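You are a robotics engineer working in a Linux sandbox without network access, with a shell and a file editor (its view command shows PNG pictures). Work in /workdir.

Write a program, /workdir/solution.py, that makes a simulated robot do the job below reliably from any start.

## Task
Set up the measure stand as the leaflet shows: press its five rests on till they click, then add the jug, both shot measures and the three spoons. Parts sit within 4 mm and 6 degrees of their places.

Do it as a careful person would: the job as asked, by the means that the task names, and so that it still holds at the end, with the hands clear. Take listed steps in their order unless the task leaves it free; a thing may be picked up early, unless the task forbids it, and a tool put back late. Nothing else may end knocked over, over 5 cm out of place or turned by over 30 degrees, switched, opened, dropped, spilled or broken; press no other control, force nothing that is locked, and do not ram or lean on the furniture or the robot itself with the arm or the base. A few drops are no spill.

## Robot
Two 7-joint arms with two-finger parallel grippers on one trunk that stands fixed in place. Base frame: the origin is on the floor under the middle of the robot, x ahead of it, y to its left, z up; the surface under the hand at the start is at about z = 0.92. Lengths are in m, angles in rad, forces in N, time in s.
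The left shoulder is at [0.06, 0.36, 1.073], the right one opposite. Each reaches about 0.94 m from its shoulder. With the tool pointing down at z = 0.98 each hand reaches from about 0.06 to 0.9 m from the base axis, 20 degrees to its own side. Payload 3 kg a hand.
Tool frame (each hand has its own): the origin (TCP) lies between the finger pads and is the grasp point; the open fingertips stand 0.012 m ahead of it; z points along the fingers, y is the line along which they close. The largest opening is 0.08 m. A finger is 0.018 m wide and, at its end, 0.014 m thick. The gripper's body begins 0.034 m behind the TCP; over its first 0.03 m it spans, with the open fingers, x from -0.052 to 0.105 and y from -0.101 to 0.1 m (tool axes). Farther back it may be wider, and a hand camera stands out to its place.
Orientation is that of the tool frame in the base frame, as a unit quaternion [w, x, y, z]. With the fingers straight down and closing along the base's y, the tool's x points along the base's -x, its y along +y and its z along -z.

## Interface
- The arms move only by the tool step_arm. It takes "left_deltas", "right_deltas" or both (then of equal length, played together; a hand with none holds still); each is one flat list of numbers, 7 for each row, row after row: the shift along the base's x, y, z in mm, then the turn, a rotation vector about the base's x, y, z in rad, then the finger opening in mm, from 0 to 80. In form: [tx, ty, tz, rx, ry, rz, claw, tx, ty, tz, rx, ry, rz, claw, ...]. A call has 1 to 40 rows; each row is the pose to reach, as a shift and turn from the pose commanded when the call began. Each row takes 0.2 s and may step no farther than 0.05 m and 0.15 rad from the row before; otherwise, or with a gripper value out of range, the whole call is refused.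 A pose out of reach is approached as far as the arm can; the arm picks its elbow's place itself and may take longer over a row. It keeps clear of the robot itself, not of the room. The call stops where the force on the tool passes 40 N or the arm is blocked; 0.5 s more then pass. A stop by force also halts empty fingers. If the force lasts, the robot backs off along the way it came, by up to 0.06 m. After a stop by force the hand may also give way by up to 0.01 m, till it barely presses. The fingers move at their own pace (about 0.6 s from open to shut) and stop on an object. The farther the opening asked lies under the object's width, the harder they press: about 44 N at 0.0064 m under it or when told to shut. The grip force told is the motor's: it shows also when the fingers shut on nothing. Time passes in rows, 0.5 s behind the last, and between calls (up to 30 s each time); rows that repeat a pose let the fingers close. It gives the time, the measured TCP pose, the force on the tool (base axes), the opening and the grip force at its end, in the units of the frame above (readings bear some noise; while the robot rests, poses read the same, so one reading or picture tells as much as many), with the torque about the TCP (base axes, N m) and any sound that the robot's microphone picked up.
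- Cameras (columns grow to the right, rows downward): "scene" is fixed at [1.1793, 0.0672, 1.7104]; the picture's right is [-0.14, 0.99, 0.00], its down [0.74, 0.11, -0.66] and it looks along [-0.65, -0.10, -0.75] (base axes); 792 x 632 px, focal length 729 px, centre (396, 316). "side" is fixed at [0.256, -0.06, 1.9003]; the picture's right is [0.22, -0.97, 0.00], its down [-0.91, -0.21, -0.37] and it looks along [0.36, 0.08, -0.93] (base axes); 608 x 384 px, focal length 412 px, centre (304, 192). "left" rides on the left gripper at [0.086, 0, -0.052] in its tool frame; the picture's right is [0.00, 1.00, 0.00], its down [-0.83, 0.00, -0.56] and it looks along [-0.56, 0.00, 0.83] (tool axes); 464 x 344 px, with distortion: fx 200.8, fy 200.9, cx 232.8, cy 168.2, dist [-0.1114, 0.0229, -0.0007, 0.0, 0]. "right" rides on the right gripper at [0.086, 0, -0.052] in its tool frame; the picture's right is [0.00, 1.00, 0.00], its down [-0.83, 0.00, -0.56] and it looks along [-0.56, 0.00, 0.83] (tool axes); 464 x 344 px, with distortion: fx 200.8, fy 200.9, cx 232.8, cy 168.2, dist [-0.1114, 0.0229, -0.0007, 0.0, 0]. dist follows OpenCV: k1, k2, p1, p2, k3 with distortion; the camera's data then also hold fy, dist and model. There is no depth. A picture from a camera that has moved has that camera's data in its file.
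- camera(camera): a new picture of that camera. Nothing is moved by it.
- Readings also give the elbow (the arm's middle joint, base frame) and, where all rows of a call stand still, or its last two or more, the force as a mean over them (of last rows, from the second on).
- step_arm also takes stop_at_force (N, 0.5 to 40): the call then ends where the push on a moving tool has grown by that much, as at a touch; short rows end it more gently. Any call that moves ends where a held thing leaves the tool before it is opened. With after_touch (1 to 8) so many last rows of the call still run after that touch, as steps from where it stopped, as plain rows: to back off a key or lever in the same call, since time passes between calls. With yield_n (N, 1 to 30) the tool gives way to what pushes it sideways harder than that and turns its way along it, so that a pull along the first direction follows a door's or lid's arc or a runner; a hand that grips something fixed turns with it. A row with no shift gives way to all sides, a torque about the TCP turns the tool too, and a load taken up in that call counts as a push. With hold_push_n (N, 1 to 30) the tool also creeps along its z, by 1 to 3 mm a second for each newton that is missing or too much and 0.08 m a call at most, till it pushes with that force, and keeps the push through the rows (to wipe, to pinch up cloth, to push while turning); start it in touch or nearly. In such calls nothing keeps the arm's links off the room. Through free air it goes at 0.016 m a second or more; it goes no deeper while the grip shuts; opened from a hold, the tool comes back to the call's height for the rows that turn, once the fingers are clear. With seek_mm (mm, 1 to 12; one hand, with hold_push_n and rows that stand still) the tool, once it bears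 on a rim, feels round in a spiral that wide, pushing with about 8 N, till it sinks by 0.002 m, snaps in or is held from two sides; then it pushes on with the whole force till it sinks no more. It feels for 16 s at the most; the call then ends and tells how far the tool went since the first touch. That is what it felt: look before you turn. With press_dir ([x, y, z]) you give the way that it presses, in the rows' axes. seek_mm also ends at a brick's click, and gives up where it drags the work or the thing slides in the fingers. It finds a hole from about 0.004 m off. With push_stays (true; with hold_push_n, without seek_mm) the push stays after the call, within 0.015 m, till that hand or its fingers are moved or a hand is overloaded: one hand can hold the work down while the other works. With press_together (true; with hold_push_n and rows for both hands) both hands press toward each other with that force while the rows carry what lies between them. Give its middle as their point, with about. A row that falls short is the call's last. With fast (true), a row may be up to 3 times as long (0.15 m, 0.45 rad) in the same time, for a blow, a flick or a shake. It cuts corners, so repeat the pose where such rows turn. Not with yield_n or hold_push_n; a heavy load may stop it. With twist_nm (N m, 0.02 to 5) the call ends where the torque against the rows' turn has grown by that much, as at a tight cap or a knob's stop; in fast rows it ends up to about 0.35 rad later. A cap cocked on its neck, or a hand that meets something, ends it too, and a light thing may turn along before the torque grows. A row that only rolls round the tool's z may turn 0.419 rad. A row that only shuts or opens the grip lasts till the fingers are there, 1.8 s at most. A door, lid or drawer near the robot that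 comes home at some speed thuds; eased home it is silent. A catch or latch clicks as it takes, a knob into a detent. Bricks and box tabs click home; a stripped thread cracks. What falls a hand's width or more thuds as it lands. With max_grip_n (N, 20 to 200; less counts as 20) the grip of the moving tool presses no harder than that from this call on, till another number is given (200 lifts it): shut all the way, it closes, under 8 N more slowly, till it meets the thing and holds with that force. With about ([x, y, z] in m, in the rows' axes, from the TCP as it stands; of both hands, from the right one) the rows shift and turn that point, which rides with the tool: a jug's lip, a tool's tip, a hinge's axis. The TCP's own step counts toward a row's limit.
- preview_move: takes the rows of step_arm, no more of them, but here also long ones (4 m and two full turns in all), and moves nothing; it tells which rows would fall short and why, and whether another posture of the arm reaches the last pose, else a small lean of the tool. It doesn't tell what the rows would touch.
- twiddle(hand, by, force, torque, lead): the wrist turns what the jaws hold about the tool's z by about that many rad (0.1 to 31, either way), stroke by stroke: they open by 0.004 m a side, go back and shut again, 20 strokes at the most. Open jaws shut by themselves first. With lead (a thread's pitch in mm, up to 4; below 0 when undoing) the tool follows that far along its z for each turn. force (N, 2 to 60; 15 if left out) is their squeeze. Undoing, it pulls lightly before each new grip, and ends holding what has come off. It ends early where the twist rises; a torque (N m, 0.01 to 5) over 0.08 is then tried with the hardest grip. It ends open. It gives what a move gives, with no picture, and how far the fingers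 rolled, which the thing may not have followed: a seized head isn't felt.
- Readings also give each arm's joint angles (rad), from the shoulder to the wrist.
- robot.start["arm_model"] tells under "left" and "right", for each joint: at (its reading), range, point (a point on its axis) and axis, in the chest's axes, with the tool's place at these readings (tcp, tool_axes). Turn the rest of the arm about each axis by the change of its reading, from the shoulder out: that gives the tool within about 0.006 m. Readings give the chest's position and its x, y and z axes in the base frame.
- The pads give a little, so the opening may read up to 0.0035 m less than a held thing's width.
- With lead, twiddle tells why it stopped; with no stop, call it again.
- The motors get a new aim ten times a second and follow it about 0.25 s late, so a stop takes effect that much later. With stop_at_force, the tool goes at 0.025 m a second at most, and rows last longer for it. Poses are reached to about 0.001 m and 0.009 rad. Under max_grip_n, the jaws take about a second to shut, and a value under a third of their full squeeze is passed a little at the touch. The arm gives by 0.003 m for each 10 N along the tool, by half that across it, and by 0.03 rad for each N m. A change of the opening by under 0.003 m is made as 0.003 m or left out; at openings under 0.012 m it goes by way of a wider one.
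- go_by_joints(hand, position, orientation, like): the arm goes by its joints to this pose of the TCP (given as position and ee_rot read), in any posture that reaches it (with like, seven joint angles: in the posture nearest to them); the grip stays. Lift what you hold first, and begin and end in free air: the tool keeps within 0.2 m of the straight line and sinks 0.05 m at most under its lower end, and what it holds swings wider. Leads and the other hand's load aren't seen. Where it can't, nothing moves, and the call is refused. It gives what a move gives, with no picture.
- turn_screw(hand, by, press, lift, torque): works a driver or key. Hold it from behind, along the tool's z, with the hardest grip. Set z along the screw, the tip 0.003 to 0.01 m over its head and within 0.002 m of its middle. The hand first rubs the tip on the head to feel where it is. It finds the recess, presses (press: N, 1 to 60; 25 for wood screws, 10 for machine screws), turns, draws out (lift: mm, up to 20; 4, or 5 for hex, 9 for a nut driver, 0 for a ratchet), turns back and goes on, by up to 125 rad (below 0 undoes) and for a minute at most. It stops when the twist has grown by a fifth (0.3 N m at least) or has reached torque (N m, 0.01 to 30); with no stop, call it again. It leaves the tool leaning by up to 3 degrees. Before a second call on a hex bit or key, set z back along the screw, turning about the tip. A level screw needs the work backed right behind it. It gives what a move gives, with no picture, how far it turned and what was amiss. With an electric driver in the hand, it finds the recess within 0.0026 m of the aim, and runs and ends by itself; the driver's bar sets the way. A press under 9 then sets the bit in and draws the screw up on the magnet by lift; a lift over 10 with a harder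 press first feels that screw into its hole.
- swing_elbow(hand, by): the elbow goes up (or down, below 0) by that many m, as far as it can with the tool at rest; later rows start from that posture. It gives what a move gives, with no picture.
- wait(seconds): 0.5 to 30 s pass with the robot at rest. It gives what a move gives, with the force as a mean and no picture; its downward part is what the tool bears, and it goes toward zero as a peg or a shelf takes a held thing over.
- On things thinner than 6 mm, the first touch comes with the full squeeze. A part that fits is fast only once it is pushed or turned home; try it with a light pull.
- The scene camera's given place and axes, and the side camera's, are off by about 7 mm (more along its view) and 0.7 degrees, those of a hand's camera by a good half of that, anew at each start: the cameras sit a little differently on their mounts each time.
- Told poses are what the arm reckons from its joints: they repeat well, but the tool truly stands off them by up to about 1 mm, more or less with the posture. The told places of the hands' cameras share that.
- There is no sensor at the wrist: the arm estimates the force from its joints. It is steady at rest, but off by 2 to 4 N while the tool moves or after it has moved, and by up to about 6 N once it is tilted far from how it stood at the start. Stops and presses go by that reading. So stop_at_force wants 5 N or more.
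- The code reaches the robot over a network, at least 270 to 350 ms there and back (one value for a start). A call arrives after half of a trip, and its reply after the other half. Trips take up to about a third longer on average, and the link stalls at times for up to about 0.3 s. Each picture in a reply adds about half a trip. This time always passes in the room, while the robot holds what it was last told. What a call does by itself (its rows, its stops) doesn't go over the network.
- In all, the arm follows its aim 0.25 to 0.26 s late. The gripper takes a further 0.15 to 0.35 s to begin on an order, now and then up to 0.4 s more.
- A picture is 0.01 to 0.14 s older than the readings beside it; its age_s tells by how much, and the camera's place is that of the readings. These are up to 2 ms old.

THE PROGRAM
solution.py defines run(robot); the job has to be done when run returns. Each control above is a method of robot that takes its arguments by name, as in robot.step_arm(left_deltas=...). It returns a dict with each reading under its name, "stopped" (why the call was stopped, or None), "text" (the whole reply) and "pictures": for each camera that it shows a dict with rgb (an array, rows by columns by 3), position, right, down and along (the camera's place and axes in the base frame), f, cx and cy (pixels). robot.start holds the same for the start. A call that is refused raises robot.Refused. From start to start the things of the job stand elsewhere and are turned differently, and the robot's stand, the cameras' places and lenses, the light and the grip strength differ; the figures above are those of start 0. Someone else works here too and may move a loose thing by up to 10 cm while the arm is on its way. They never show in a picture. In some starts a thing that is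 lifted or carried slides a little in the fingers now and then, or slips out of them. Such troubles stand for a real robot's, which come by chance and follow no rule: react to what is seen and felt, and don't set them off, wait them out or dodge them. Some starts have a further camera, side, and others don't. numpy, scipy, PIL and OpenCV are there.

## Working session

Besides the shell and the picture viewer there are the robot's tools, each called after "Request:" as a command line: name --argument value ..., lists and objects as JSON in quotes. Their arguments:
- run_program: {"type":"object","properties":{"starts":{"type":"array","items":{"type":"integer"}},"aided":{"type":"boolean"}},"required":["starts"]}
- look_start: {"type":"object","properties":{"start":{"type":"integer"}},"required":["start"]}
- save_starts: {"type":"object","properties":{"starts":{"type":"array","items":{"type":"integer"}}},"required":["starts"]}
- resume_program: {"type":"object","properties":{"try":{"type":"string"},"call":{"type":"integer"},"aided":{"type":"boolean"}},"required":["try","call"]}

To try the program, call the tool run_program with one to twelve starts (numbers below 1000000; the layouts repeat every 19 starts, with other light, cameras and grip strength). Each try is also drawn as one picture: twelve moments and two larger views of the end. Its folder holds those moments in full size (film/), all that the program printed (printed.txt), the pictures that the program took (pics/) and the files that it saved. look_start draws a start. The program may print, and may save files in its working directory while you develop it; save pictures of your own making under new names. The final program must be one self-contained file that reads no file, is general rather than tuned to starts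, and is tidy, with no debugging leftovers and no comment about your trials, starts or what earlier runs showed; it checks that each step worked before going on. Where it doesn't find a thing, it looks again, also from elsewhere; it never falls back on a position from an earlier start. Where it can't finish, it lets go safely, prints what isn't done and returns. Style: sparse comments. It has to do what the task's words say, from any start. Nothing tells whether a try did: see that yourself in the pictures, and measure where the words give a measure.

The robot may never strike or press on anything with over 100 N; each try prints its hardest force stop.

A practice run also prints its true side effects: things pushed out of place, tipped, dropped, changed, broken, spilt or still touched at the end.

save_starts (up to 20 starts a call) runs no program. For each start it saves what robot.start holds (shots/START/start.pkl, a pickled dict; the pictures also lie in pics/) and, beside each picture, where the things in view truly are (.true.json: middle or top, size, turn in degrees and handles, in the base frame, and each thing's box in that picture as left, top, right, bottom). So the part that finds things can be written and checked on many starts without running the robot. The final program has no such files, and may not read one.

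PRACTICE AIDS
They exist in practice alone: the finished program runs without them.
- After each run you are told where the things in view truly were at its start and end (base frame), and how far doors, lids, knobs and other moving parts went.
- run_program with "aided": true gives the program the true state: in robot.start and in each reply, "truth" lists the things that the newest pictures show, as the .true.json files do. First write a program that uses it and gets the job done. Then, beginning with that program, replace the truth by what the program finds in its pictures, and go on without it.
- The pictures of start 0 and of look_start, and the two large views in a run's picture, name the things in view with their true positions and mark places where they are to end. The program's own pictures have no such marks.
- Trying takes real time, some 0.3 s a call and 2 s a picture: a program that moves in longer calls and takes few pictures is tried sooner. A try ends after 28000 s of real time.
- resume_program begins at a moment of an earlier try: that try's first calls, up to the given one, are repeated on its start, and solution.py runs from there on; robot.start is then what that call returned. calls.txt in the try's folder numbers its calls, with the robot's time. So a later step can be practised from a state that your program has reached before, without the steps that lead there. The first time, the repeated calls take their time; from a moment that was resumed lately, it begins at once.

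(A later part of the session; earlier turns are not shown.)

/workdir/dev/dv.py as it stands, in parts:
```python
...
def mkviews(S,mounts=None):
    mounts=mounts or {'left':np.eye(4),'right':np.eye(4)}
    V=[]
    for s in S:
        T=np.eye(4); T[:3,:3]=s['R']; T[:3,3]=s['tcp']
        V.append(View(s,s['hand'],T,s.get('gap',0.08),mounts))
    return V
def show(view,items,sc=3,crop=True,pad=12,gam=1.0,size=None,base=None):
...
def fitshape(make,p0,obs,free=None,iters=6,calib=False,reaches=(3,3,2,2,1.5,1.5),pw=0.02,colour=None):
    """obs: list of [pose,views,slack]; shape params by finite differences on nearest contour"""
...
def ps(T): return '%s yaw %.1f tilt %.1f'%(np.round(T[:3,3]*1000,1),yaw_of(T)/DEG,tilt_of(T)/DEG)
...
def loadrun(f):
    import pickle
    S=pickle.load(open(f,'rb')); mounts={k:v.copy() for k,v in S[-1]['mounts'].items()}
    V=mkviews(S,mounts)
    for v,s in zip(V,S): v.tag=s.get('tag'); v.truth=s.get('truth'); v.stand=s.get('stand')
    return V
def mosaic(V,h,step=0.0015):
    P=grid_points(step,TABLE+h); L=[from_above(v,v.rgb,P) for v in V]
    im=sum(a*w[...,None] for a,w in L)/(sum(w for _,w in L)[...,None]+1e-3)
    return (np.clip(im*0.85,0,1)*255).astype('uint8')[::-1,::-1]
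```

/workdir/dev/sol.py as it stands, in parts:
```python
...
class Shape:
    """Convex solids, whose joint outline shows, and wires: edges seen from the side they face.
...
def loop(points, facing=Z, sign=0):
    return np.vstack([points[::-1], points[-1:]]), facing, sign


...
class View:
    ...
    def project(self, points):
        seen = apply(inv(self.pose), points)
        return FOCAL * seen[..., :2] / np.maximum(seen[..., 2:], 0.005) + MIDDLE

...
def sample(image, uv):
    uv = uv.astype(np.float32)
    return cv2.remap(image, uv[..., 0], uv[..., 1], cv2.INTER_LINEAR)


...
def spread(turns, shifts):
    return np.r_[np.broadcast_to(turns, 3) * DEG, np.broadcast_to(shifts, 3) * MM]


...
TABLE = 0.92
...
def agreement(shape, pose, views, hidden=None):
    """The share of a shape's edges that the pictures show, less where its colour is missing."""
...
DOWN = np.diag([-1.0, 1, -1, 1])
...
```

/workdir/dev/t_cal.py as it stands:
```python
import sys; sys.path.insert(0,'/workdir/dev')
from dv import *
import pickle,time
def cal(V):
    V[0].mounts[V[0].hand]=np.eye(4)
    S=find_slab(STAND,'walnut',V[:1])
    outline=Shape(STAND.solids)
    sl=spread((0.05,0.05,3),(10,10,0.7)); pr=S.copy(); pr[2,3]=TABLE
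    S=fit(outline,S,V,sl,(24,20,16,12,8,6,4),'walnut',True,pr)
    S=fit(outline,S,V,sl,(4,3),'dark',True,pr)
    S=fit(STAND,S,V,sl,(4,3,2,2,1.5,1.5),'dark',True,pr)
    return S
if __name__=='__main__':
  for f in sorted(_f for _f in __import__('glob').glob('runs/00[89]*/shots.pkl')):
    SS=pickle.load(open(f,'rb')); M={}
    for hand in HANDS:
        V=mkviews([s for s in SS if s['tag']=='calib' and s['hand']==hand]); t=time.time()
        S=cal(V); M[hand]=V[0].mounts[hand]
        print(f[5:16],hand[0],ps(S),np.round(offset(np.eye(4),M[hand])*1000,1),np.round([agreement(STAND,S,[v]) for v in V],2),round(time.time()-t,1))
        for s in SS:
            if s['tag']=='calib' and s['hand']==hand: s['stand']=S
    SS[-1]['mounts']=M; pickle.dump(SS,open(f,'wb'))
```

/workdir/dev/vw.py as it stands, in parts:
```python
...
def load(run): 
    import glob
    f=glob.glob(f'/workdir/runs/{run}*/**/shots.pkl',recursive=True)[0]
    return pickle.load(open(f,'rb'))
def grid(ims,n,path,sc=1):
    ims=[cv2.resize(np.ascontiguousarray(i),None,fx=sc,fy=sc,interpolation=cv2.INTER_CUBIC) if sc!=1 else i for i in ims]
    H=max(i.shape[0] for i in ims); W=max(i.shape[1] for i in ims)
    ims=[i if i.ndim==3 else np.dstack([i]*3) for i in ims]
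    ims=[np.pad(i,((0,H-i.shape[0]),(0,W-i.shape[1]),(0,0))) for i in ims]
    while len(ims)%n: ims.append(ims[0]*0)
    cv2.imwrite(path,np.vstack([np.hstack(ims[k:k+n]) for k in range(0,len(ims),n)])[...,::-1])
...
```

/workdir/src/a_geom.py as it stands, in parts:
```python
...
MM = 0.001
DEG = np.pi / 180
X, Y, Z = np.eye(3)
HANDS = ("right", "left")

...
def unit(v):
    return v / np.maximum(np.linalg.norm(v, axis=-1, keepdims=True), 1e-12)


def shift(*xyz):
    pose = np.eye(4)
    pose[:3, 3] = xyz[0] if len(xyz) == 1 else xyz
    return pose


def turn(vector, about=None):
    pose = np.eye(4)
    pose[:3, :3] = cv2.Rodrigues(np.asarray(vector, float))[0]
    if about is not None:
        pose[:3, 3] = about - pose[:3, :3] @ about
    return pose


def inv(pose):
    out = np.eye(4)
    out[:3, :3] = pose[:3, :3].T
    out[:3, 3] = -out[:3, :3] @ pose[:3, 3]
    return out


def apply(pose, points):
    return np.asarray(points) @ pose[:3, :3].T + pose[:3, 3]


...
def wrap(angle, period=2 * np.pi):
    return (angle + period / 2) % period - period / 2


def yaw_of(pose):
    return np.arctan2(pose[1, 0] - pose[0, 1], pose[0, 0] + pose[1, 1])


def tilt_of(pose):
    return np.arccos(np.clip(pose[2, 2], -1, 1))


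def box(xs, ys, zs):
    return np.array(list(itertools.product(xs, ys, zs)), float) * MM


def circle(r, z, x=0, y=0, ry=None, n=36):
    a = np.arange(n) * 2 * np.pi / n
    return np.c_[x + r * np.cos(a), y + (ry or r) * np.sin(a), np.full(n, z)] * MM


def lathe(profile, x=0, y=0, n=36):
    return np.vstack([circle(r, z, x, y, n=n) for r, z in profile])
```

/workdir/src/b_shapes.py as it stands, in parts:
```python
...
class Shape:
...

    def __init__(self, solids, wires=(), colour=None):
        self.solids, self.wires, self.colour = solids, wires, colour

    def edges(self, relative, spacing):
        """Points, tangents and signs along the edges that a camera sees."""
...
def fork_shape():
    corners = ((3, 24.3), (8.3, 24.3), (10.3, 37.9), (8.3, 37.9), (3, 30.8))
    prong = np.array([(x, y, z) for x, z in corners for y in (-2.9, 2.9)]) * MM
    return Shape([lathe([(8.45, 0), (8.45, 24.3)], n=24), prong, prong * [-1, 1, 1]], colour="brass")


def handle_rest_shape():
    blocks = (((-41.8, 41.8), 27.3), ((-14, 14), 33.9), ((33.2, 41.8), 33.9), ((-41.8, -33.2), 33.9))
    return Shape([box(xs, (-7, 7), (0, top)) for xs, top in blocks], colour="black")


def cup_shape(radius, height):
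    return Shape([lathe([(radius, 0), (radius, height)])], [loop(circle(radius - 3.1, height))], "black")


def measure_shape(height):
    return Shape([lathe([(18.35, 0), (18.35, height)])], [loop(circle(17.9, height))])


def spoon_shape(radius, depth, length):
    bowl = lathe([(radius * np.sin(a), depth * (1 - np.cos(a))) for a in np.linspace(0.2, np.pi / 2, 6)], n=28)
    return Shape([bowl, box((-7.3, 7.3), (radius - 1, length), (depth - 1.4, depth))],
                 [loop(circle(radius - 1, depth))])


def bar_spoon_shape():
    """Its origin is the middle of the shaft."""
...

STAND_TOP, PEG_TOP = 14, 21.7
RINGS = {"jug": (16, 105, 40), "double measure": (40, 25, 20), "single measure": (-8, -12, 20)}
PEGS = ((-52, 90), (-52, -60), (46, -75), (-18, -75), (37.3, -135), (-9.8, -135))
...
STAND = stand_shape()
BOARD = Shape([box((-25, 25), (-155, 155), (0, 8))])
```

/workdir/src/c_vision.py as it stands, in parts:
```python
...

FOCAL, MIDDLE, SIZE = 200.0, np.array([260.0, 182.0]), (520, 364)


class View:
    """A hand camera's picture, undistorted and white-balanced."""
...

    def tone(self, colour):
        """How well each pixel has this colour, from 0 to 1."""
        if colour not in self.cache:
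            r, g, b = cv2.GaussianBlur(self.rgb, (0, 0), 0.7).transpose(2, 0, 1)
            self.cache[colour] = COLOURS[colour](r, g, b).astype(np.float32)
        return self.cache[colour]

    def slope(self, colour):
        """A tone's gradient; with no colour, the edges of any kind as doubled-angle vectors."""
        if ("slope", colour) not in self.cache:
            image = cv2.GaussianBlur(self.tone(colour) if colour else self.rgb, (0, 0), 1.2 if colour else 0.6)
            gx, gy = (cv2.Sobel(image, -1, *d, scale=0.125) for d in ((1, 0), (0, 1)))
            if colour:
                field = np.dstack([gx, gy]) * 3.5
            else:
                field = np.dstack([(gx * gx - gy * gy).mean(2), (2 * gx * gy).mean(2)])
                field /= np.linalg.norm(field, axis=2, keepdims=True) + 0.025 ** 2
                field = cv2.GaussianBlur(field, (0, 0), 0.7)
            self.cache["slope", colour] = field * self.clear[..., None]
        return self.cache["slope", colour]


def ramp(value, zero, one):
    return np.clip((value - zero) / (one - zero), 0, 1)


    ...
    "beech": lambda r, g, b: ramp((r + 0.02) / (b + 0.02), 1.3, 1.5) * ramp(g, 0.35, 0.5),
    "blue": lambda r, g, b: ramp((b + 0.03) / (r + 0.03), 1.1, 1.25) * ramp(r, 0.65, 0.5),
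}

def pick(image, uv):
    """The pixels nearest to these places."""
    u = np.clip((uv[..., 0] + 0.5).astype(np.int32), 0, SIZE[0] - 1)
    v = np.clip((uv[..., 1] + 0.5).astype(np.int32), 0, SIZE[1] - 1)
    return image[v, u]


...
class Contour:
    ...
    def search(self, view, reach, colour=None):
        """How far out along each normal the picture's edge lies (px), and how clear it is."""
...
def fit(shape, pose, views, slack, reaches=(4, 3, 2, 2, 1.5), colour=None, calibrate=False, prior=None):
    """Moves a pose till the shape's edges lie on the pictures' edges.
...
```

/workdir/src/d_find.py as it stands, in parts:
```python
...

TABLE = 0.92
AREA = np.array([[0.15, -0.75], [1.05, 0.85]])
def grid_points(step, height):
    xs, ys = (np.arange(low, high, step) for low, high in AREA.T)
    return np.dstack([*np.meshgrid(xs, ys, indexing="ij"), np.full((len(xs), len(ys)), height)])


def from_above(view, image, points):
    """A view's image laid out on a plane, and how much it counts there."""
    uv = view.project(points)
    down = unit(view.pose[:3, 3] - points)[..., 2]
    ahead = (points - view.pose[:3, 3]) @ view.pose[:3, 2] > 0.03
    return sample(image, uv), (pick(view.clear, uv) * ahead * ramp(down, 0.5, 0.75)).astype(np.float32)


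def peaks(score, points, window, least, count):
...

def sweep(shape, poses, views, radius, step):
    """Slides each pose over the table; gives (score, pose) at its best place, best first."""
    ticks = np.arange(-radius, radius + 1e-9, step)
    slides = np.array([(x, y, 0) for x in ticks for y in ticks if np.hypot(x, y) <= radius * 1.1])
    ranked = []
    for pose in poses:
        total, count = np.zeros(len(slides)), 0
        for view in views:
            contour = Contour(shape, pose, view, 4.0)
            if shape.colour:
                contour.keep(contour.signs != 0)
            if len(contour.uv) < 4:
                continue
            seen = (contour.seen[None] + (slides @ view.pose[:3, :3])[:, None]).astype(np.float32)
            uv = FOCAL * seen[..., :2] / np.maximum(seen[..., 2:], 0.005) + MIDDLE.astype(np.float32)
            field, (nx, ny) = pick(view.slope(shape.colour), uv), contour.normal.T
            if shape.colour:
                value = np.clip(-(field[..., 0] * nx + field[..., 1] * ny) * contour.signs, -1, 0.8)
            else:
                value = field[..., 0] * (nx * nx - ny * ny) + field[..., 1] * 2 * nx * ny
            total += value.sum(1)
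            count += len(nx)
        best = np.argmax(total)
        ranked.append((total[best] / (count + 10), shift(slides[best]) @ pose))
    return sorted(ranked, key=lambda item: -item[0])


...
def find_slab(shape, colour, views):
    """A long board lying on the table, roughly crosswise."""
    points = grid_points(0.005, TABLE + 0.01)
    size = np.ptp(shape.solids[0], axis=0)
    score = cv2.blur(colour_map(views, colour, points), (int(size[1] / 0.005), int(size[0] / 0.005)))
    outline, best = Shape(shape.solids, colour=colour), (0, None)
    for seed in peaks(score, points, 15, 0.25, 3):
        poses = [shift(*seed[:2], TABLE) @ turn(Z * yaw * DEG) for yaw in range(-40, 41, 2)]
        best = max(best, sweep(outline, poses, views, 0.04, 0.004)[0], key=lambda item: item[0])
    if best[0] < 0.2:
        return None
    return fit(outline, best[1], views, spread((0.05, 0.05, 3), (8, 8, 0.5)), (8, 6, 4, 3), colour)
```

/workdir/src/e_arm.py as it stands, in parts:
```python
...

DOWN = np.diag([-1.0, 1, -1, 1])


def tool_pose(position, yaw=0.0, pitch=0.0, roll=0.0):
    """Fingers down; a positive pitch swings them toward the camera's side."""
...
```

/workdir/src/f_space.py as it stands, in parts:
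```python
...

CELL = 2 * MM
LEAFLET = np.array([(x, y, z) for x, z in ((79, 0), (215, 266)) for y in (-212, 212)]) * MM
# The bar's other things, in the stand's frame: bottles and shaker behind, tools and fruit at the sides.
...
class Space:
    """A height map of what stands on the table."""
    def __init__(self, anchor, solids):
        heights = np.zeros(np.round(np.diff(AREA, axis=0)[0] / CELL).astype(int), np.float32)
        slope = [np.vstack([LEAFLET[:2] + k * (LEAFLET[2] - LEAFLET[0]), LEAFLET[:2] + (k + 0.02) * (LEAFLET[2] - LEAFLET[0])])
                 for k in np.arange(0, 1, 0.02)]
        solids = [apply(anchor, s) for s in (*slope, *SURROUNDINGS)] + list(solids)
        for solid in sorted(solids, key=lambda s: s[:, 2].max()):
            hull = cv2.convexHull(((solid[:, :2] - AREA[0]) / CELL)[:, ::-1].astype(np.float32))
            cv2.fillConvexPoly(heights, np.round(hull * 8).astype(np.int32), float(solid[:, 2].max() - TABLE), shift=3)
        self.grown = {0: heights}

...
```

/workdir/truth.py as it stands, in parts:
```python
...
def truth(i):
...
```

View /workdir/v/a.png

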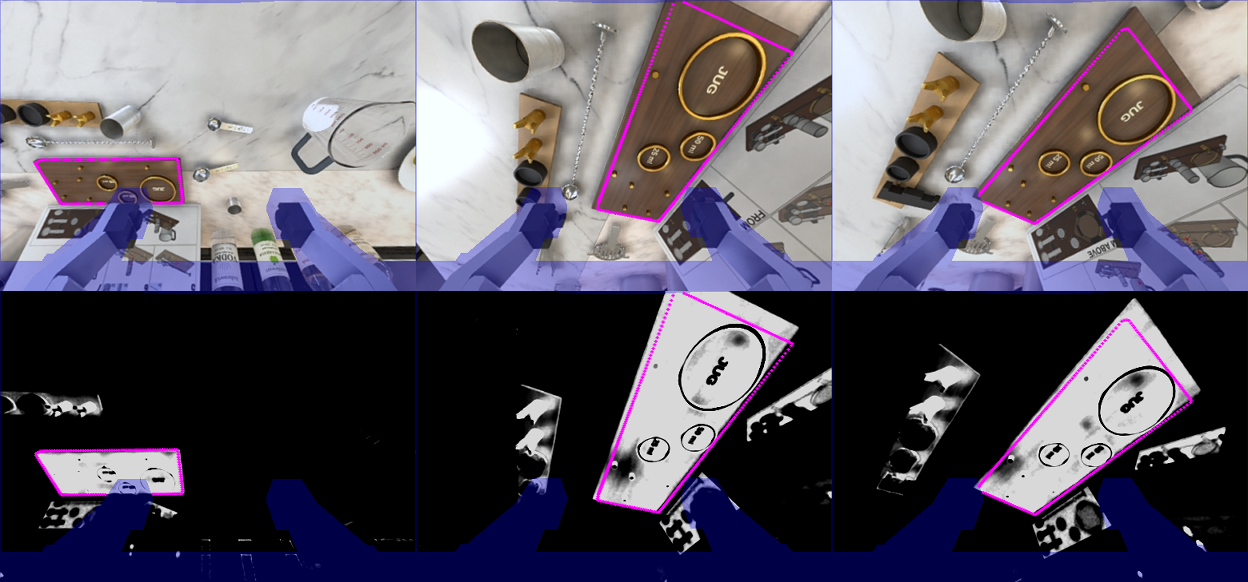

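```bash
cd /workdir && export OMP_NUM_THREADS=1 && python3 - <<'E'
import sys; sys.path.insert(0,'dev')
from dv import *
import pickle
for r in ('009_start19','009_start36','009_start30'):
    SS=pickle.load(open(f'runs/{r}/shots.pkl','rb'))
    V=mkviews([s for s in SS if s['tag']=='calib' and s['hand']=='left'])
    for v in V: print(r,ps(v.tool@DOWN))
E
head -16 runs/009_start19/calls.txt; ls runs/009_start19 runs/009_start19/film; cat runs/009_start19/pics/004_left.json | head -c 600
```

```text
009_start19 [ 549.5   79.6 1179.9] yaw 0.0 tilt 5.7
009_start19 [ 670.1 -118.  1073.7] yaw -71.4 tilt 0.5
009_start19 [ 670.1 -119.8 1073. ] yaw -51.2 tilt 0.3
009_start19 [ 671.1 -121.3 1071. ] yaw -15.9 tilt 0.2
009_start19 [ 717.1  -59.5 1030.6] yaw -0.1 tilt 20.0
009_start19 [ 717.1 -149.2 1037.3] yaw 0.0 tilt 13.8
009_start36 [ 549.8   80.  1179.2] yaw 0.2 tilt 5.8
009_start36 [ 563.6  -70.5 1070.3] yaw -74.7 tilt 0.2
009_start36 [ 563.6  -70.3 1070.5] yaw 0.1 tilt 0.3
009_start36 [ 563.5  -69.4 1069.7] yaw 74.3 tilt 0.3
009_start36 [ 6.0320e+02 -1.0000e-01  1.0297e+03] yaw 0.0 tilt 20.0
009_start36 [ 603.5 -119.7 1040.7] yaw 0.0 tilt 16.8
009_start30 [ 549.1   79.5 1180.3] yaw 0.1 tilt 5.8
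009_start30 [ 676.   -78.3 1068.3] yaw -74.8 tilt 0.2
009_start30 [ 675.8  -78.9 1069.7] yaw 0.3 tilt 0.2
009_start30 [ 676.2  -78.3 1070.6] yaw 74.6 tilt 0.3
009_start30 [ 715.3   -8.  1029.6] yaw -0.3 tilt 19.8
009_start30 [ 715.6 -128.7 1039.2] yaw 0.3 tilt 17.2
1 2.3 s step_arm
2 3.7 s step_arm
3 4.0 s camera
4 7.3 s step_arm
5 7.6 s camera
6 9.2 s step_arm
7 9.5 s camera
8 11.4 s step_arm
9 11.8 s camera
10 14.0 s step_arm
11 14.3 s camera
12 16.4 s step_arm
13 16.7 s camera
14 20.2 s step_arm
15 20.5 s camera
16 22.8 s step_arm
runs/009_start19:
calls.txt
film
film.png
pics
printed.txt
shots.pkl
solution.py

runs/009_start19/film:
00_0s.png
01_14s.png
02_25s.png
03_43s.png
04_59s.png
05_70s.png
06_84s.png
07_96s.png
08_107s.png
09_127s.png
10_141s.png
11_156s.pngcat: runs/009_start19/pics/004_left.json: No such file or directory
```

```bash
cd /workdir && export OMP_NUM_THREADS=1 && sed -i 's/    S=find_slab(STAND,.walnut.,V\[:1\])/    G=[g for g in (find_slab(STAND,"walnut",[v]) for v in V) if g is not None]; S=nudge(G[0],np.median([offset(G[0],g) for g in G],0))/; s/(24,20,16,12,8,6,4)/(16,12,8,6,4)/' dev/t_cal.py && python3 dev/t_cal.py | cut -c1-130 | awk 'NR%4==2' && python3 - <<'E'
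import sys; sys.path.insert(0,'dev')
from dv import *
ims=[]
for r in ('009_start36','009_start27'):
    V=[v for v in loadrun(f'runs/{r}/shots.pkl') if v.tag=='measuring jug']
    t=V[0].truth; print(t)
    T=shift(*t['centre'][:2],TABLE)@turn(Z*t['yaw']*DEG)
    u,w=np.meshgrid(np.arange(-100,100,0.5),np.arange(-70,70,0.5))
    for v in V:
        P=apply(T,np.dstack([u,w,0*u+107])*MM); im=(np.clip(sample(v.rgb,v.project(P))*0.85,0,1)*255).astype('uint8')
        im[::40,::4]=(255,0,255); im[::4,::40]=(255,0,255); ims.append(im)
grid(ims,3,'v/a.png')
E
```

```text
008_start23 l [735.9 -47.6 920.3] yaw 0.0 tilt 0.0 [-5.4  5.8  4.9 -0.   2.4 -1.1] [0.84 0.84 0.83 0.81 0.76 0.83] 1.7
009_start19 l [ 736.9 -148.9  920.6] yaw 0.1 tilt 0.0 [ 7.1  0.8  6.1  0.  -0.8  7.1] [0.77 0.83 0.82 0.8  0.72 0.81] 1.5
009_start21 l [736.    2.6 919.9] yaw 0.2 tilt 0.0 [-2.3  1.6 -2.1 -2.5  1.6  4.3] [0.81 0.83 0.84 0.83 0.78 0.8 ] 1.8
009_start25 l [736.9  53.  920.9] yaw 0.4 tilt 0.0 [ 5.2  1.7 -6.1 -1.8 -2.7  4.7] [0.76 0.77 0.75 0.7  0.65 0.67] 1.7
009_start30 l [736.1 -97.8 919.9] yaw -0.1 tilt 0.0 [-3.2  1.7  4.6  6.7 -2.9  1.6] [0.72 0.8  0.75 0.79 0.69 0.75] 1.5
009_start34 l [686.5 -97.6 920.4] yaw 0.1 tilt 0.1 [ 4.4  5.3  0.7  2.1 -2.5  2.3] [0.77 0.82 0.81 0.83 0.69 0.78] 1.5
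{'name': 'measuring jug', 'centre': [0.478, 0.358, 0.974], 'size': [0.149, 0.099, 0.108], 'yaw': 47.0, 'tilt': 0, 'foot_top_z': [0.92, 1.028]}
{'name': 'measuring jug', 'centre': [0.761, 0.441, 0.974], 'size': [0.149, 0.099, 0.108], 'yaw': -47.0, 'tilt': 0, 'foot_top_z': [0.92, 1.028]}
```

View /workdir/v/a.png

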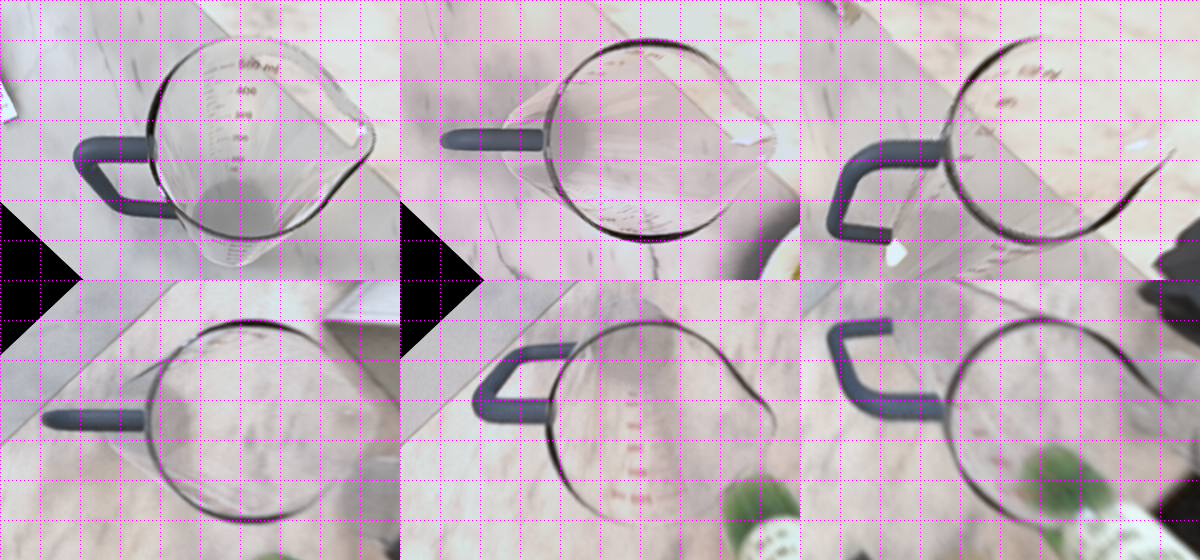

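```bash
cd /workdir && export OMP_NUM_THREADS=1 && cat > /tmp/j.py <<'E'
import sys; sys.path.insert(0,'dev')
from dv import *
import glob
def tube(path,r):
    ball=lathe([(r*np.sin(a),r*np.cos(a)) for a in np.linspace(0.15,np.pi-0.15,9)],n=16)
    return [np.vstack([ball+a*MM,ball+b*MM]) for a,b in zip(path,path[1:])]
def make(ro,ri,h,hr,y0,z0,y1,z1,y2,z2,y3,z3,y4,z4,y5,z5,sp,sw,sd):
    def rim(r):
        p=circle(r,h,n=72); a=np.arccos(-p[:,1]/(r*MM)-0*1e-9) if 0 else np.abs(np.arctan2(p[:,0],-p[:,1]))
        k=np.exp(-(a/(sw*DEG))**2); p[:,:2]*=(1+k*sp/r)[:,None]; p[:,2]-=k*sd*MM; return p
    path=np.array([(0,y0,z0),(0,y1,z1),(0,y2,z2),(0,y3,z3),(0,y4,z4),(0,y5,z5)])
    return Shape(tube(path,hr),[loop(rim(ro),Z,1),loop(rim(ri),Z,-1)],'dark')
p=dict(ro=50.5,ri=48,h=107,hr=5.3,y0=53,z0=96,y1=72,z1=96,y2=82,z2=86,y3=81,z3=40,y4=72,z4=29,y5=46,z5=29,sp=13,sw=22,sd=0)
obs=[]
for f in sorted(glob.glob('runs/00[89]*/shots.pkl')):
    if 'start20' in f: continue
    V=[v for v in loadrun(f) if v.tag=='measuring jug']
    if not V: continue
    t=V[0].truth; T=shift(*t['centre'][:2],TABLE)@turn(Z*t['yaw']*DEG)@shift(0.024,0,0)@turn(Z*np.pi/2)
    obs.append([T,V,spread((0.05,0.05,2),(3,3,0.3)),t])
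o=[x[:3] for x in obs]
p=fitshape(make,p,o,[k for k in p if k not in('y0','y5')],reaches=(5,4,3,3,2,2,1.5,1.5),colour='dark')
sh=make(**p)
for x,y in zip(o,obs): print(np.round(apply(inv(x[0]),y[3]['centre'])*1000,1),round(wrap(yaw_of(x[0])/DEG-y[3]['yaw'],360),1),round(agreement(sh,x[0],x[1]),2))
grid([show(v,[(sh,x[0])],size=(400,330)) for x in o[1:3] for v in x[1]],3,'v/a.png')
E
python3 /tmp/j.py
```

```text
rms 0.345 w 0.26 {'ro': 51.06, 'ri': 48.52, 'h': 107.68, 'hr': 5.88, 'z0': 98.61, 'y1': 75.47, 'z1': 98.98, 'y2': 90.88, 'z2': 85.81, 'y3': 86.92, 'z3': 34.8, 'y4': 71.99, 'z4': 27.75, 'z5': 23.76, 'sp': 12.26, 'sw': 16.82, 'sd': -2.03}
[ 0.8 23.6 53.6] 90.3 0.72
[-0.7 23.4 54.3] 89.7 0.66
[-0.6 22.9 53.7] 90.2 0.7
[ 0.2 22.6 54.1] 89.7 0.73
[-0.4 22.7 53.8] 90.2 0.67
[ 0.3 24.  53.2] 89.4 0.65
[-0.6 23.6 54. ] 90.5 0.7
[ 0.2 23.4 54.2] 89.7 0.68
[ 1.1 23.6 54.8] 89.7 0.65
[-0.7 23.7 53.6] 89.8 0.72
[ 0.2 23.5 54.1] 90.4 0.71
```

View /workdir/v/a.png

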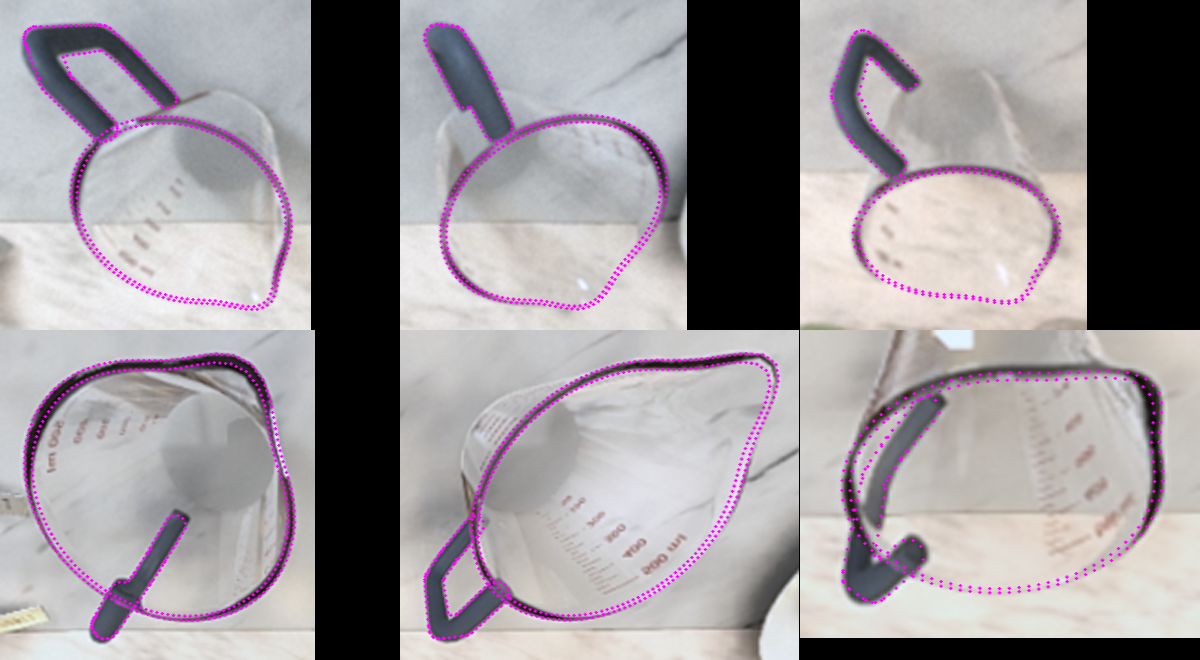

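```bash
cd /workdir && export OMP_NUM_THREADS=1 && python3 - <<'E'
s=open('/tmp/j.py').read()
s=s.replace("y5,z5,sp,sw,sd)","y5,z5,sp,sw,sd,y6,z6)").replace("(0,y2,z2),(0,y3,z3)","(0,y2,z2),(0,y6,z6),(0,y3,z3)")
s=s.replace("p=dict(ro=50.5,ri=48,h=107,hr=5.3,y0=53,z0=96,y1=72,z1=96,y2=82,z2=86,y3=81,z3=40,y4=72,z4=29,y5=46,z5=29,sp=13,sw=22,sd=0)","p=dict(ro=51,ri=48.5,h=107.7,hr=5.7,y0=54,z0=98.6,y1=75,z1=99,y2=89,z2=88,y6=92,z6=65,y3=87,z3=36,y4=72,z4=27,y5=47,z5=24,sp=13,sw=21,sd=0)").replace("('y0','y5')","('y0','y5','z6','sd','z2','z3','y1','y4')")
s=s[:s.index('for x,y in zip')]
exec(s)
E
python3 - <<'E'
p='/workdir/src/b_shapes.py'; s=open(p).read()
s=s.replace('''    def __init__(self, solids, wires=(), colour=None):
        self.solids, self.wires, self.colour = solids, wires, colour
''','''    def __init__(self, solids, wires=(), colour=None, glass=()):
        self.solids, self.wires, self.colour = solids, wires, colour
        self.bulk = [*solids, *glass]
        self.corners = np.vstack(self.bulk)
        self.middle = (self.corners.min(0) + self.corners.max(0)) / 2
        self.radius = np.linalg.norm(self.corners - self.middle, axis=1).max()
''')
open(p,'w').write(s)
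E
```

```text
rms 0.332 w 0.27 {'ro': 51.01, 'ri': 48.64, 'h': 108.08, 'hr': 5.87, 'z0': 98.76, 'z1': 99.1, 'y2': 90.45, 'y6': 90.1, 'y3': 87.16, 'z4': 27.7, 'z5': 24.08, 'sp': 12.28, 'sw': 16.87}
```

```bash
cd /workdir && export OMP_NUM_THREADS=1 && python3 - <<'E'
p='src/b_shapes.py'; s=open(p).read()
s=s.replace('''STAND_TOP, PEG_TOP =''','''def jug_shape():
    """Its handle points along y; of the clear body only the rim shows."""
    def rim(radius):
        points = circle(radius, 108, n=72)
        spout = np.exp(-(np.arctan2(points[:, 0], -points[:, 1]) / (18 * DEG)) ** 2)
        points[:, :2] *= 1 + spout[:, None] * 12.3 / radius
        return points

    ball = lathe([(5.9 * np.sin(a), 5.9 * np.cos(a)) for a in np.linspace(0.15, 3, 7)], n=12)
    path = np.array([(0, 54, 98.8), (0, 75, 99), (0, 90.4, 88), (0, 90, 65), (0, 87.2, 36), (0, 72, 27.7), (0, 47, 24)])
    handle = [np.vstack([ball + a * MM, ball + b * MM]) for a, b in zip(path, path[1:])]
    return Shape(handle, [loop(rim(51), Z, 1), loop(rim(48.6), Z, -1)], "dark", [np.vstack([circle(38, 0), rim(51)])])


STAND_TOP, PEG_TOP =''')
s=s.replace('''BOARD = Shape([box((-25, 25), (-155, 155), (0, 8))])
''','''STAND_BULK = [box((-67.5, 67.5), (-165, 165), (0, STAND_TOP)), *(circle(3, 22, *peg) for peg in PEGS),
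              *(circle(r + 3, 22, x, y) for x, y, r in RINGS.values())]
BOARD = Shape([box((-25, 25), (-155, 155), (0, 8))], glass=[circle(3, 12, 0, y) for y in (135, 90, 35, -25, -73, -137)])
''')
open(p,'w').write(s)

p='src/c_vision.py'; s=open(p).read()
s=s.replace('''    def tone(self, colour):''','''    def from_above(self, image, height):
        """An image laid out on a level plane, and how much it counts there."""
        camera = inv(self.pose)
        lens = np.array([[FOCAL, 0, MIDDLE[0]], [0, FOCAL, MIDDLE[1]], [0, 0, 1]])
        plane = lens @ np.c_[camera[:3, 1] * CELL, camera[:3, 0] * CELL, apply(camera, [*AREA[0], height])]
        rays = np.dstack([*np.meshgrid(*(np.arange(n) for n in SIZE)), np.ones(SIZE[::-1])]) @ np.linalg.inv(lens).T
        weight = (ramp(-unit(rays) @ self.pose[2, :3], 0.5, 0.75) * self.clear).astype(np.float32)
        return [cv2.warpPerspective(a, plane, GRID[::-1], flags=cv2.INTER_LINEAR | cv2.WARP_INVERSE_MAP)
                for a in (image, weight)]

    def tone(self, colour):''')
s=s.replace('''FOCAL, MIDDLE, SIZE = 200.0, np.array([260.0, 182.0]), (520, 364)
''','''FOCAL, MIDDLE, SIZE = 200.0, np.array([260.0, 182.0]), (520, 364)
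TABLE = 0.92
AREA, CELL, GRID = np.array([[0.15, -0.75], [1.05, 0.85]]), 2 * MM, (450, 800)
''')
a=s.index('            image = cv2.GaussianBlur(self.tone(colour) if colour'); b=s.index('            self.cache["slope", colour] =')
s=s[:a]+'''            if colour:
                field = np.dstack(gradient(self.tone(colour), 1.2)) * 3.5
            else:
                field = edge_field(self.rgb)
'''+s[b:]
s=s.replace('''def ramp(value''','''def gradient(image, blur):
    image = cv2.GaussianBlur(image, (0, 0), blur)
    return [cv2.Sobel(image, -1, *d, scale=0.125) for d in ((1, 0), (0, 1))]


def edge_field(rgb):
    """Edges of either sign, as vectors of twice their normal's angle."""
    gx, gy = gradient(rgb, 0.6)
    mean = np.full((1, 3), 1 / 3, np.float32)
    along, across = cv2.transform(gx * gx - gy * gy, mean), cv2.transform(2 * gx * gy, mean)
    field = np.dstack([along, across]) / (cv2.magnitude(along, across) + 0.025 ** 2)[..., None]
    return cv2.GaussianBlur(field, (0, 0), 0.7)


def ramp(value''')
s=s.replace('''"""A tone's gradient; with no colour, the edges of any kind as doubled-angle vectors."""''','''"""A tone's gradient; with no colour, the edges of any kind."""''')
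s=s.replace('''    "blue": lambda r, g, b: ramp((b + 0.03) / (r + 0.03), 1.1, 1.25) * ramp(r, 0.65, 0.5),
''','')
open(p,'w').write(s)

p='src/d_find.py'; s=open(p).read()
a=s.index('TABLE = 0.92'); b=s.index('def sweep(')
s=s[:a]+'''def peaks(score, apart, least, count):
    """The best cells of a map, as (score, place on the table, cell)."""
    score, found = score.copy(), []
    while len(found) < count:
        _, top, _, (j, i) = cv2.minMaxLoc(score)
        if top < least:
            break
        found.append((top, np.array([*(AREA[0] + np.array([i, j]) * CELL), TABLE]), (i, j)))
        cv2.circle(score, (j, i), int(apart / CELL), -1, -1)
    return found


def colour_map(views, colour, height):
    layers = [view.from_above(view.tone(colour), height) for view in views]
    return sum(tone * weight for tone, weight in layers) / (sum(weight for _, weight in layers) + 0.2)


def outline_seeds(shape, lie, yaws, views, count):
    """Poses at which a shape's outline, as seen from straight above, is found in the views."""
    points, tangents, _ = shape.edges(inv(shift(0, 0, 1) @ DOWN) @ lie, 3 * MM)
    points, tangents = apply(lie, points), tangents @ lie[:3, :3].T
    layers = [view.from_above(view.rgb, TABLE + np.median(points[:, 2])) for view in views]
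    field = sum(edge_field(rgb) * weight[..., None] for rgb, weight in layers)
    field /= (sum(weight for _, weight in layers) + 0.3)[..., None]
    half = int(np.abs(points[:, 0] + 1j * points[:, 1]).max() / CELL) + 2
    best, best_yaw = np.full(GRID, -1, np.float32), np.zeros(GRID)
    for yaw in yaws:
        cells = np.round(apply(turn(Z * yaw), points)[:, :2] / CELL).astype(int) + half
        doubled = np.exp(-2j * (np.arctan2(tangents[:, 1], tangents[:, 0]) + yaw)) / len(points)
        kernel = np.zeros((2 * half + 1, 2 * half + 1), complex)
        np.add.at(kernel, tuple(cells.T), doubled)
        score = cv2.filter2D(field[..., 0], -1, kernel.real) + cv2.filter2D(field[..., 1], -1, kernel.imag)
        best_yaw[score > best] = yaw
        best = np.maximum(best, score)
    return [shift(place) @ turn(Z * best_yaw[cell]) @ lie for _, place, cell in peaks(best, 0.02, 0.1, count)]


'''+s[b:]
a=s.index('    points = grid_points(0.005'); b=s.index('        poses = [shift(*seed')
s=s[:a]+'''    size = np.ptp(shape.solids[0], axis=0)
    score = cv2.blur(colour_map(views, colour, TABLE + 0.01), (int(size[1] / CELL), int(size[0] / CELL)))
    outline, best = Shape(shape.solids, colour=colour), (0, None)
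    for _, seed, _ in peaks(score, 0.08, 0.25, 2):
'''+s[b:]
s=s.replace("shift(*seed[:2], TABLE)","shift(seed)")
open(p,'w').write(s)

p='src/f_space.py'; s=open(p).read()
s=s.replace("CELL = 2 * MM\n","").replace("np.zeros(np.round(np.diff(AREA, axis=0)[0] / CELL).astype(int), np.float32)","np.zeros(GRID, np.float32)")
open(p,'w').write(s)
p='src/e_arm.py'; s=open(p).read()
s=s.replace("DOWN = np.diag([-1.0, 1, -1, 1])\n\n\n","")
open(p,'w').write(s)
p='src/a_geom.py'; s=open(p).read()
s=s.replace('HANDS = (','DOWN = np.diag([-1.0, 1, -1, 1])\nHANDS = (')
open(p,'w').write(s)
p='dev/dv.py'; s=open(p).read()
s=s.replace("P=grid_points(step,TABLE+h); L=[from_above(v,v.rgb,P) for v in V]","L=[v.from_above(v.rgb,TABLE+h) for v in V]")
open(p,'w').write(s)
E
cat > src/g_parts.py <<'E'
# ---------------------------------------------------------------- parts

class Part:
    """One thing to put on the stand.

    symmetry is how many yaws look alike (0 for round things); lies are the turns in which it can rest.
    """

    def __init__(self, name, shape, place, symmetry, lies, grips=(), clicks=False):
        self.name, self.shape, self.symmetry, self.grips, self.clicks = name, shape, symmetry, grips, clicks
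        self.place = shift(np.array(place) * MM)
        self.lies = [self.laid(lie) for lie in lies]
        self.pose, self.done = None, False

    def laid(self, orientation):
        """The part so turned, its middle over the origin and its lowest point at height 0."""
        middle = apply(orientation, self.shape.middle)
        return shift(-middle[0], -middle[1], -apply(orientation, self.shape.corners)[:, 2].min()) @ orientation

    def yaws(self, lie):
        period = 2 * np.pi
        if tilt_of(lie) < 0.01:
            if self.symmetry == 0:
                return [0.0]
            period /= self.symmetry
        return np.linspace(0, period, int(period * self.shape.radius / 0.005) + 1, endpoint=False)

    def middle(self, pose=None):
        return apply(self.pose if pose is None else pose, self.shape.middle)

    def solids(self, pose=None):
        return [apply(self.pose if pose is None else pose, solid) for solid in self.shape.bulk]

    def refine(self, pose, views):
        free = 15 if self.clicks else 3
        return fit(self.shape, pose, views, spread((free, free, 10), (5, 5, 4 if self.clicks else 2)),
                   (5, 4, 3, 2, 2, 1.5, 1.5), self.shape.colour if self.shape.colour == "dark" else None)

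    def best_of(self, poses, views, radius, tries):
        """The (agreement, pose) that suits the views best, starting from these poses."""
        ranked = sweep(self.shape, poses, views, radius, max(2 * MM, radius / 10))
        fitted = [self.refine(pose, views) for _, pose in ranked[:tries]]
        return max(((agreement(self.shape, pose, views), pose) for pose in fitted), key=first)

    def around(self, foot, views, radius, tries=4):
        """The best (agreement, pose) near a point of the surface, in any lie and yaw."""
        poses = [shift(foot) @ turn(Z * yaw) @ lie for lie in self.lies for yaw in self.yaws(lie)]
        return self.best_of(poses, views, radius, tries)

    def sightings(self, views, ground):
        """Where in the views the part may be, as (agreement, pose)."""
        found = []
        if self.shape.colour in ("black", "brass"):
            score = cv2.GaussianBlur(colour_map(views, self.shape.colour, TABLE + 0.02), (0, 0), 2.5)
            for _, seed, _ in peaks(score, 0.028, 0.45, 10):
                found.append(self.around(ground(seed), nearest_views(views, seed), 0.022, 3))
        else:
            for lie in self.lies:
                for pose in outline_seeds(self.shape, lie, self.yaws(lie), views, 5):
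                    seed = self.middle(pose)
                    pose = shift(0, 0, ground(seed)[2] - TABLE) @ pose
                    found.append(self.best_of([pose], nearest_views(views, seed), 0.008, 1))
        return found


def first(item):
    return item[0]


def nearest_views(views, point, count=3):
    """The views that show this point best."""
    def cost(view):
        near = point + np.vstack([circle(20, 0, n=6), circle(20, 30, n=6)])
        return np.linalg.norm(view.pose[:3, 3] - point) + 1 - pick(view.clear, view.project(near)).mean()

    return sorted(views, key=cost)[:count]


def make_parts():
    upright, side = np.eye(4), turn(X * np.pi / 2)
    fork, fork_lies = fork_shape(), [upright] + [side @ turn(Z * roll * DEG) for roll in (0, 45, 90, 135)]
    return [
        Part("fork rest", fork, (*PEGS[0], STAND_TOP), 2, fork_lies, clicks=True),
        Part("fork rest", fork, (*PEGS[1], STAND_TOP), 2, fork_lies, clicks=True),
        Part("handle rest", handle_rest_shape(), (14, -75, STAND_TOP), 2, [upright, side], clicks=True),
        Part("small cup", cup_shape(16.4, 21), (*PEGS[5], STAND_TOP), 0, [upright, side], clicks=True),
        Part("large cup", cup_shape(21.4, 18), (*PEGS[4], STAND_TOP), 0, [upright, side], clicks=True),
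        Part("tablespoon", spoon_shape(19.9, 21, 89.8), (*PEGS[4], 21.7), 1, [turn(-X * 12.4 * DEG)]),
        Part("teaspoon", spoon_shape(13.9, 14, 83.8), (*PEGS[5], 28.7), 1, [turn(-X * 9.1 * DEG)]),
        Part("bar spoon", bar_spoon_shape(), (-52, -1, 40.1), 1, [turn(X * 1.4 * DEG)]),
        Part("single measure", measure_shape(26.3), (*RINGS["single measure"][:2], STAND_TOP), 0, [upright]),
        Part("double measure", measure_shape(76.3), (*RINGS["double measure"][:2], STAND_TOP), 0, [upright]),
        Part("jug", jug_shape(), (*RINGS["jug"][:2], STAND_TOP), 1, [upright]),
    ]


E
./build.sh; cat > dev/t_find.py <<'E'
import sys; sys.path.insert(0,'/workdir/dev'); sys.path.insert(0,'/workdir')
from dv import *
from truth import truth
import glob,time,re
TN={'fork rest':'brass fork rest','handle rest':'notched handle rest','small cup':'small spoon cup','large cup':'large spoon cup','tablespoon':'measuring tablespoon','teaspoon':'measuring teaspoon','bar spoon':'bar spoon','single measure':'single shot measure','double measure':'double shot measure','jug':'measuring jug'}
def err(part,pose,T):
    m=part.middle(pose); return min(np.linalg.norm((m-t['centre'])[:2]) for t in T if t['name']==TN[part.name])*1000
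if __name__=='__main__':
  for f in sorted(glob.glob('/workdir/runs/00[89]*/shots.pkl')):
    n=int(re.search(r'start(\d+)',f)[1])
    if sys.argv[1:] and str(n) not in sys.argv[1:]: continue
    T=truth(n%19); A=loadrun(f); V=[v for v in A if v.tag=='survey']; S=A[0].stand
    B=find_slab(BOARD,'beech',V); print(n,'board',ps(B),[t['centre'] for t in T if 'board' in t['name']])
    sp=Space(S,[apply(B,BOARD.solids[0]),apply(S,STAND_BULK[0])]); H=cv2.blur(np.minimum(sp.grown[0],0.014),(15,15))
    def ground(p):
        i,j=((p[:2]-AREA[0])/CELL).astype(int); return np.array([p[0],p[1],TABLE+H[i,j]])
    for part in make_parts()[1:]:
        t=time.time(); F=sorted(part.sightings(V,ground),key=lambda x:-x[0])
        print('   %-14s %.1fs'%(part.name,time.time()-t),' '.join('%.2f(%d)'%(a,err(part,p,T)) for a,p in F[:6]))
E
python3 dev/t_find.py 33 34
```

```text
33 board [463.7 -74.5 917. ] yaw 0.1 tilt 0.0 [[0.462, -0.075, 0.926]]
   fork rest      3.4s 0.31(641) 0.29(703) 0.27(698) 0.24(704) 0.24(628) 0.23(725)
   handle rest    5.6s 0.74(0) 0.74(0) 0.45(351) 0.43(326) 0.41(358) 0.39(10)
   small cup      1.1s 0.54(0) 0.38(571) 0.36(95) 0.34(402) 0.34(107) 0.34(107)
   large cup      1.2s 0.69(1) 0.37(122) 0.35(529) 0.34(93) 0.33(93) 0.28(61)
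   tablespoon     2.2s 0.38(225) 0.37(286) 0.34(233) 0.32(557) 0.29(501)
   teaspoon       2.2s 0.60(1) 0.42(707) 0.35(613) 0.31(241) 0.27(181)
   bar spoon      5.7s 0.42(25) 0.37(171) 0.35(58) 0.35(123) 0.35(46)
   single measure 0.4s 0.71(0) 0.44(309) 0.44(531) 0.38(256) 0.35(569)
   double measure 0.4s 0.62(0) 0.33(576) 0.27(623) 0.22(615) 0.17(626)
   jug            4.8s 0.65(6) 0.38(24) 0.34(32) 0.34(39) 0.12(376)
34 board [ 512.6 -224.9  918.1] yaw -0.1 tilt 0.0 [[0.512, -0.225, 0.926]]
   fork rest      3.9s 0.71(0) 0.69(0) 0.33(706) 0.32(697) 0.30(770) 0.28(740)
   handle rest    5.8s 0.53(0) 0.50(365) 0.48(372) 0.46(364) 0.44(342) 0.43(406)
   small cup      1.0s 0.77(0) 0.40(78) 0.34(266) 0.30(290) 0.28(283) 0.27(115)
   large cup      1.2s 0.69(0) 0.58(0) 0.30(300) 0.28(300) 0.28(312) 0.27(71)
   tablespoon     2.2s 0.47(198) 0.36(247) 0.36(256) 0.35(194) 0.34(218)
   teaspoon       2.1s 0.73(0) 0.39(69) 0.37(626) 0.35(166) 0.33(492)
   bar spoon      5.3s 0.45(17) 0.39(174) 0.38(166) 0.37(116) 0.33(138)
   single measure 0.3s 0.81(0) 0.49(281) 0.46(241) 0.43(538) 0.32(459)
   double measure 0.4s 0.81(0) 0.34(560) 0.34(596) 0.26(609) 0.15(614)
   jug            4.5s 0.69(7) 0.48(41) 0.46(24) 0.43(35) 0.21(325)
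```

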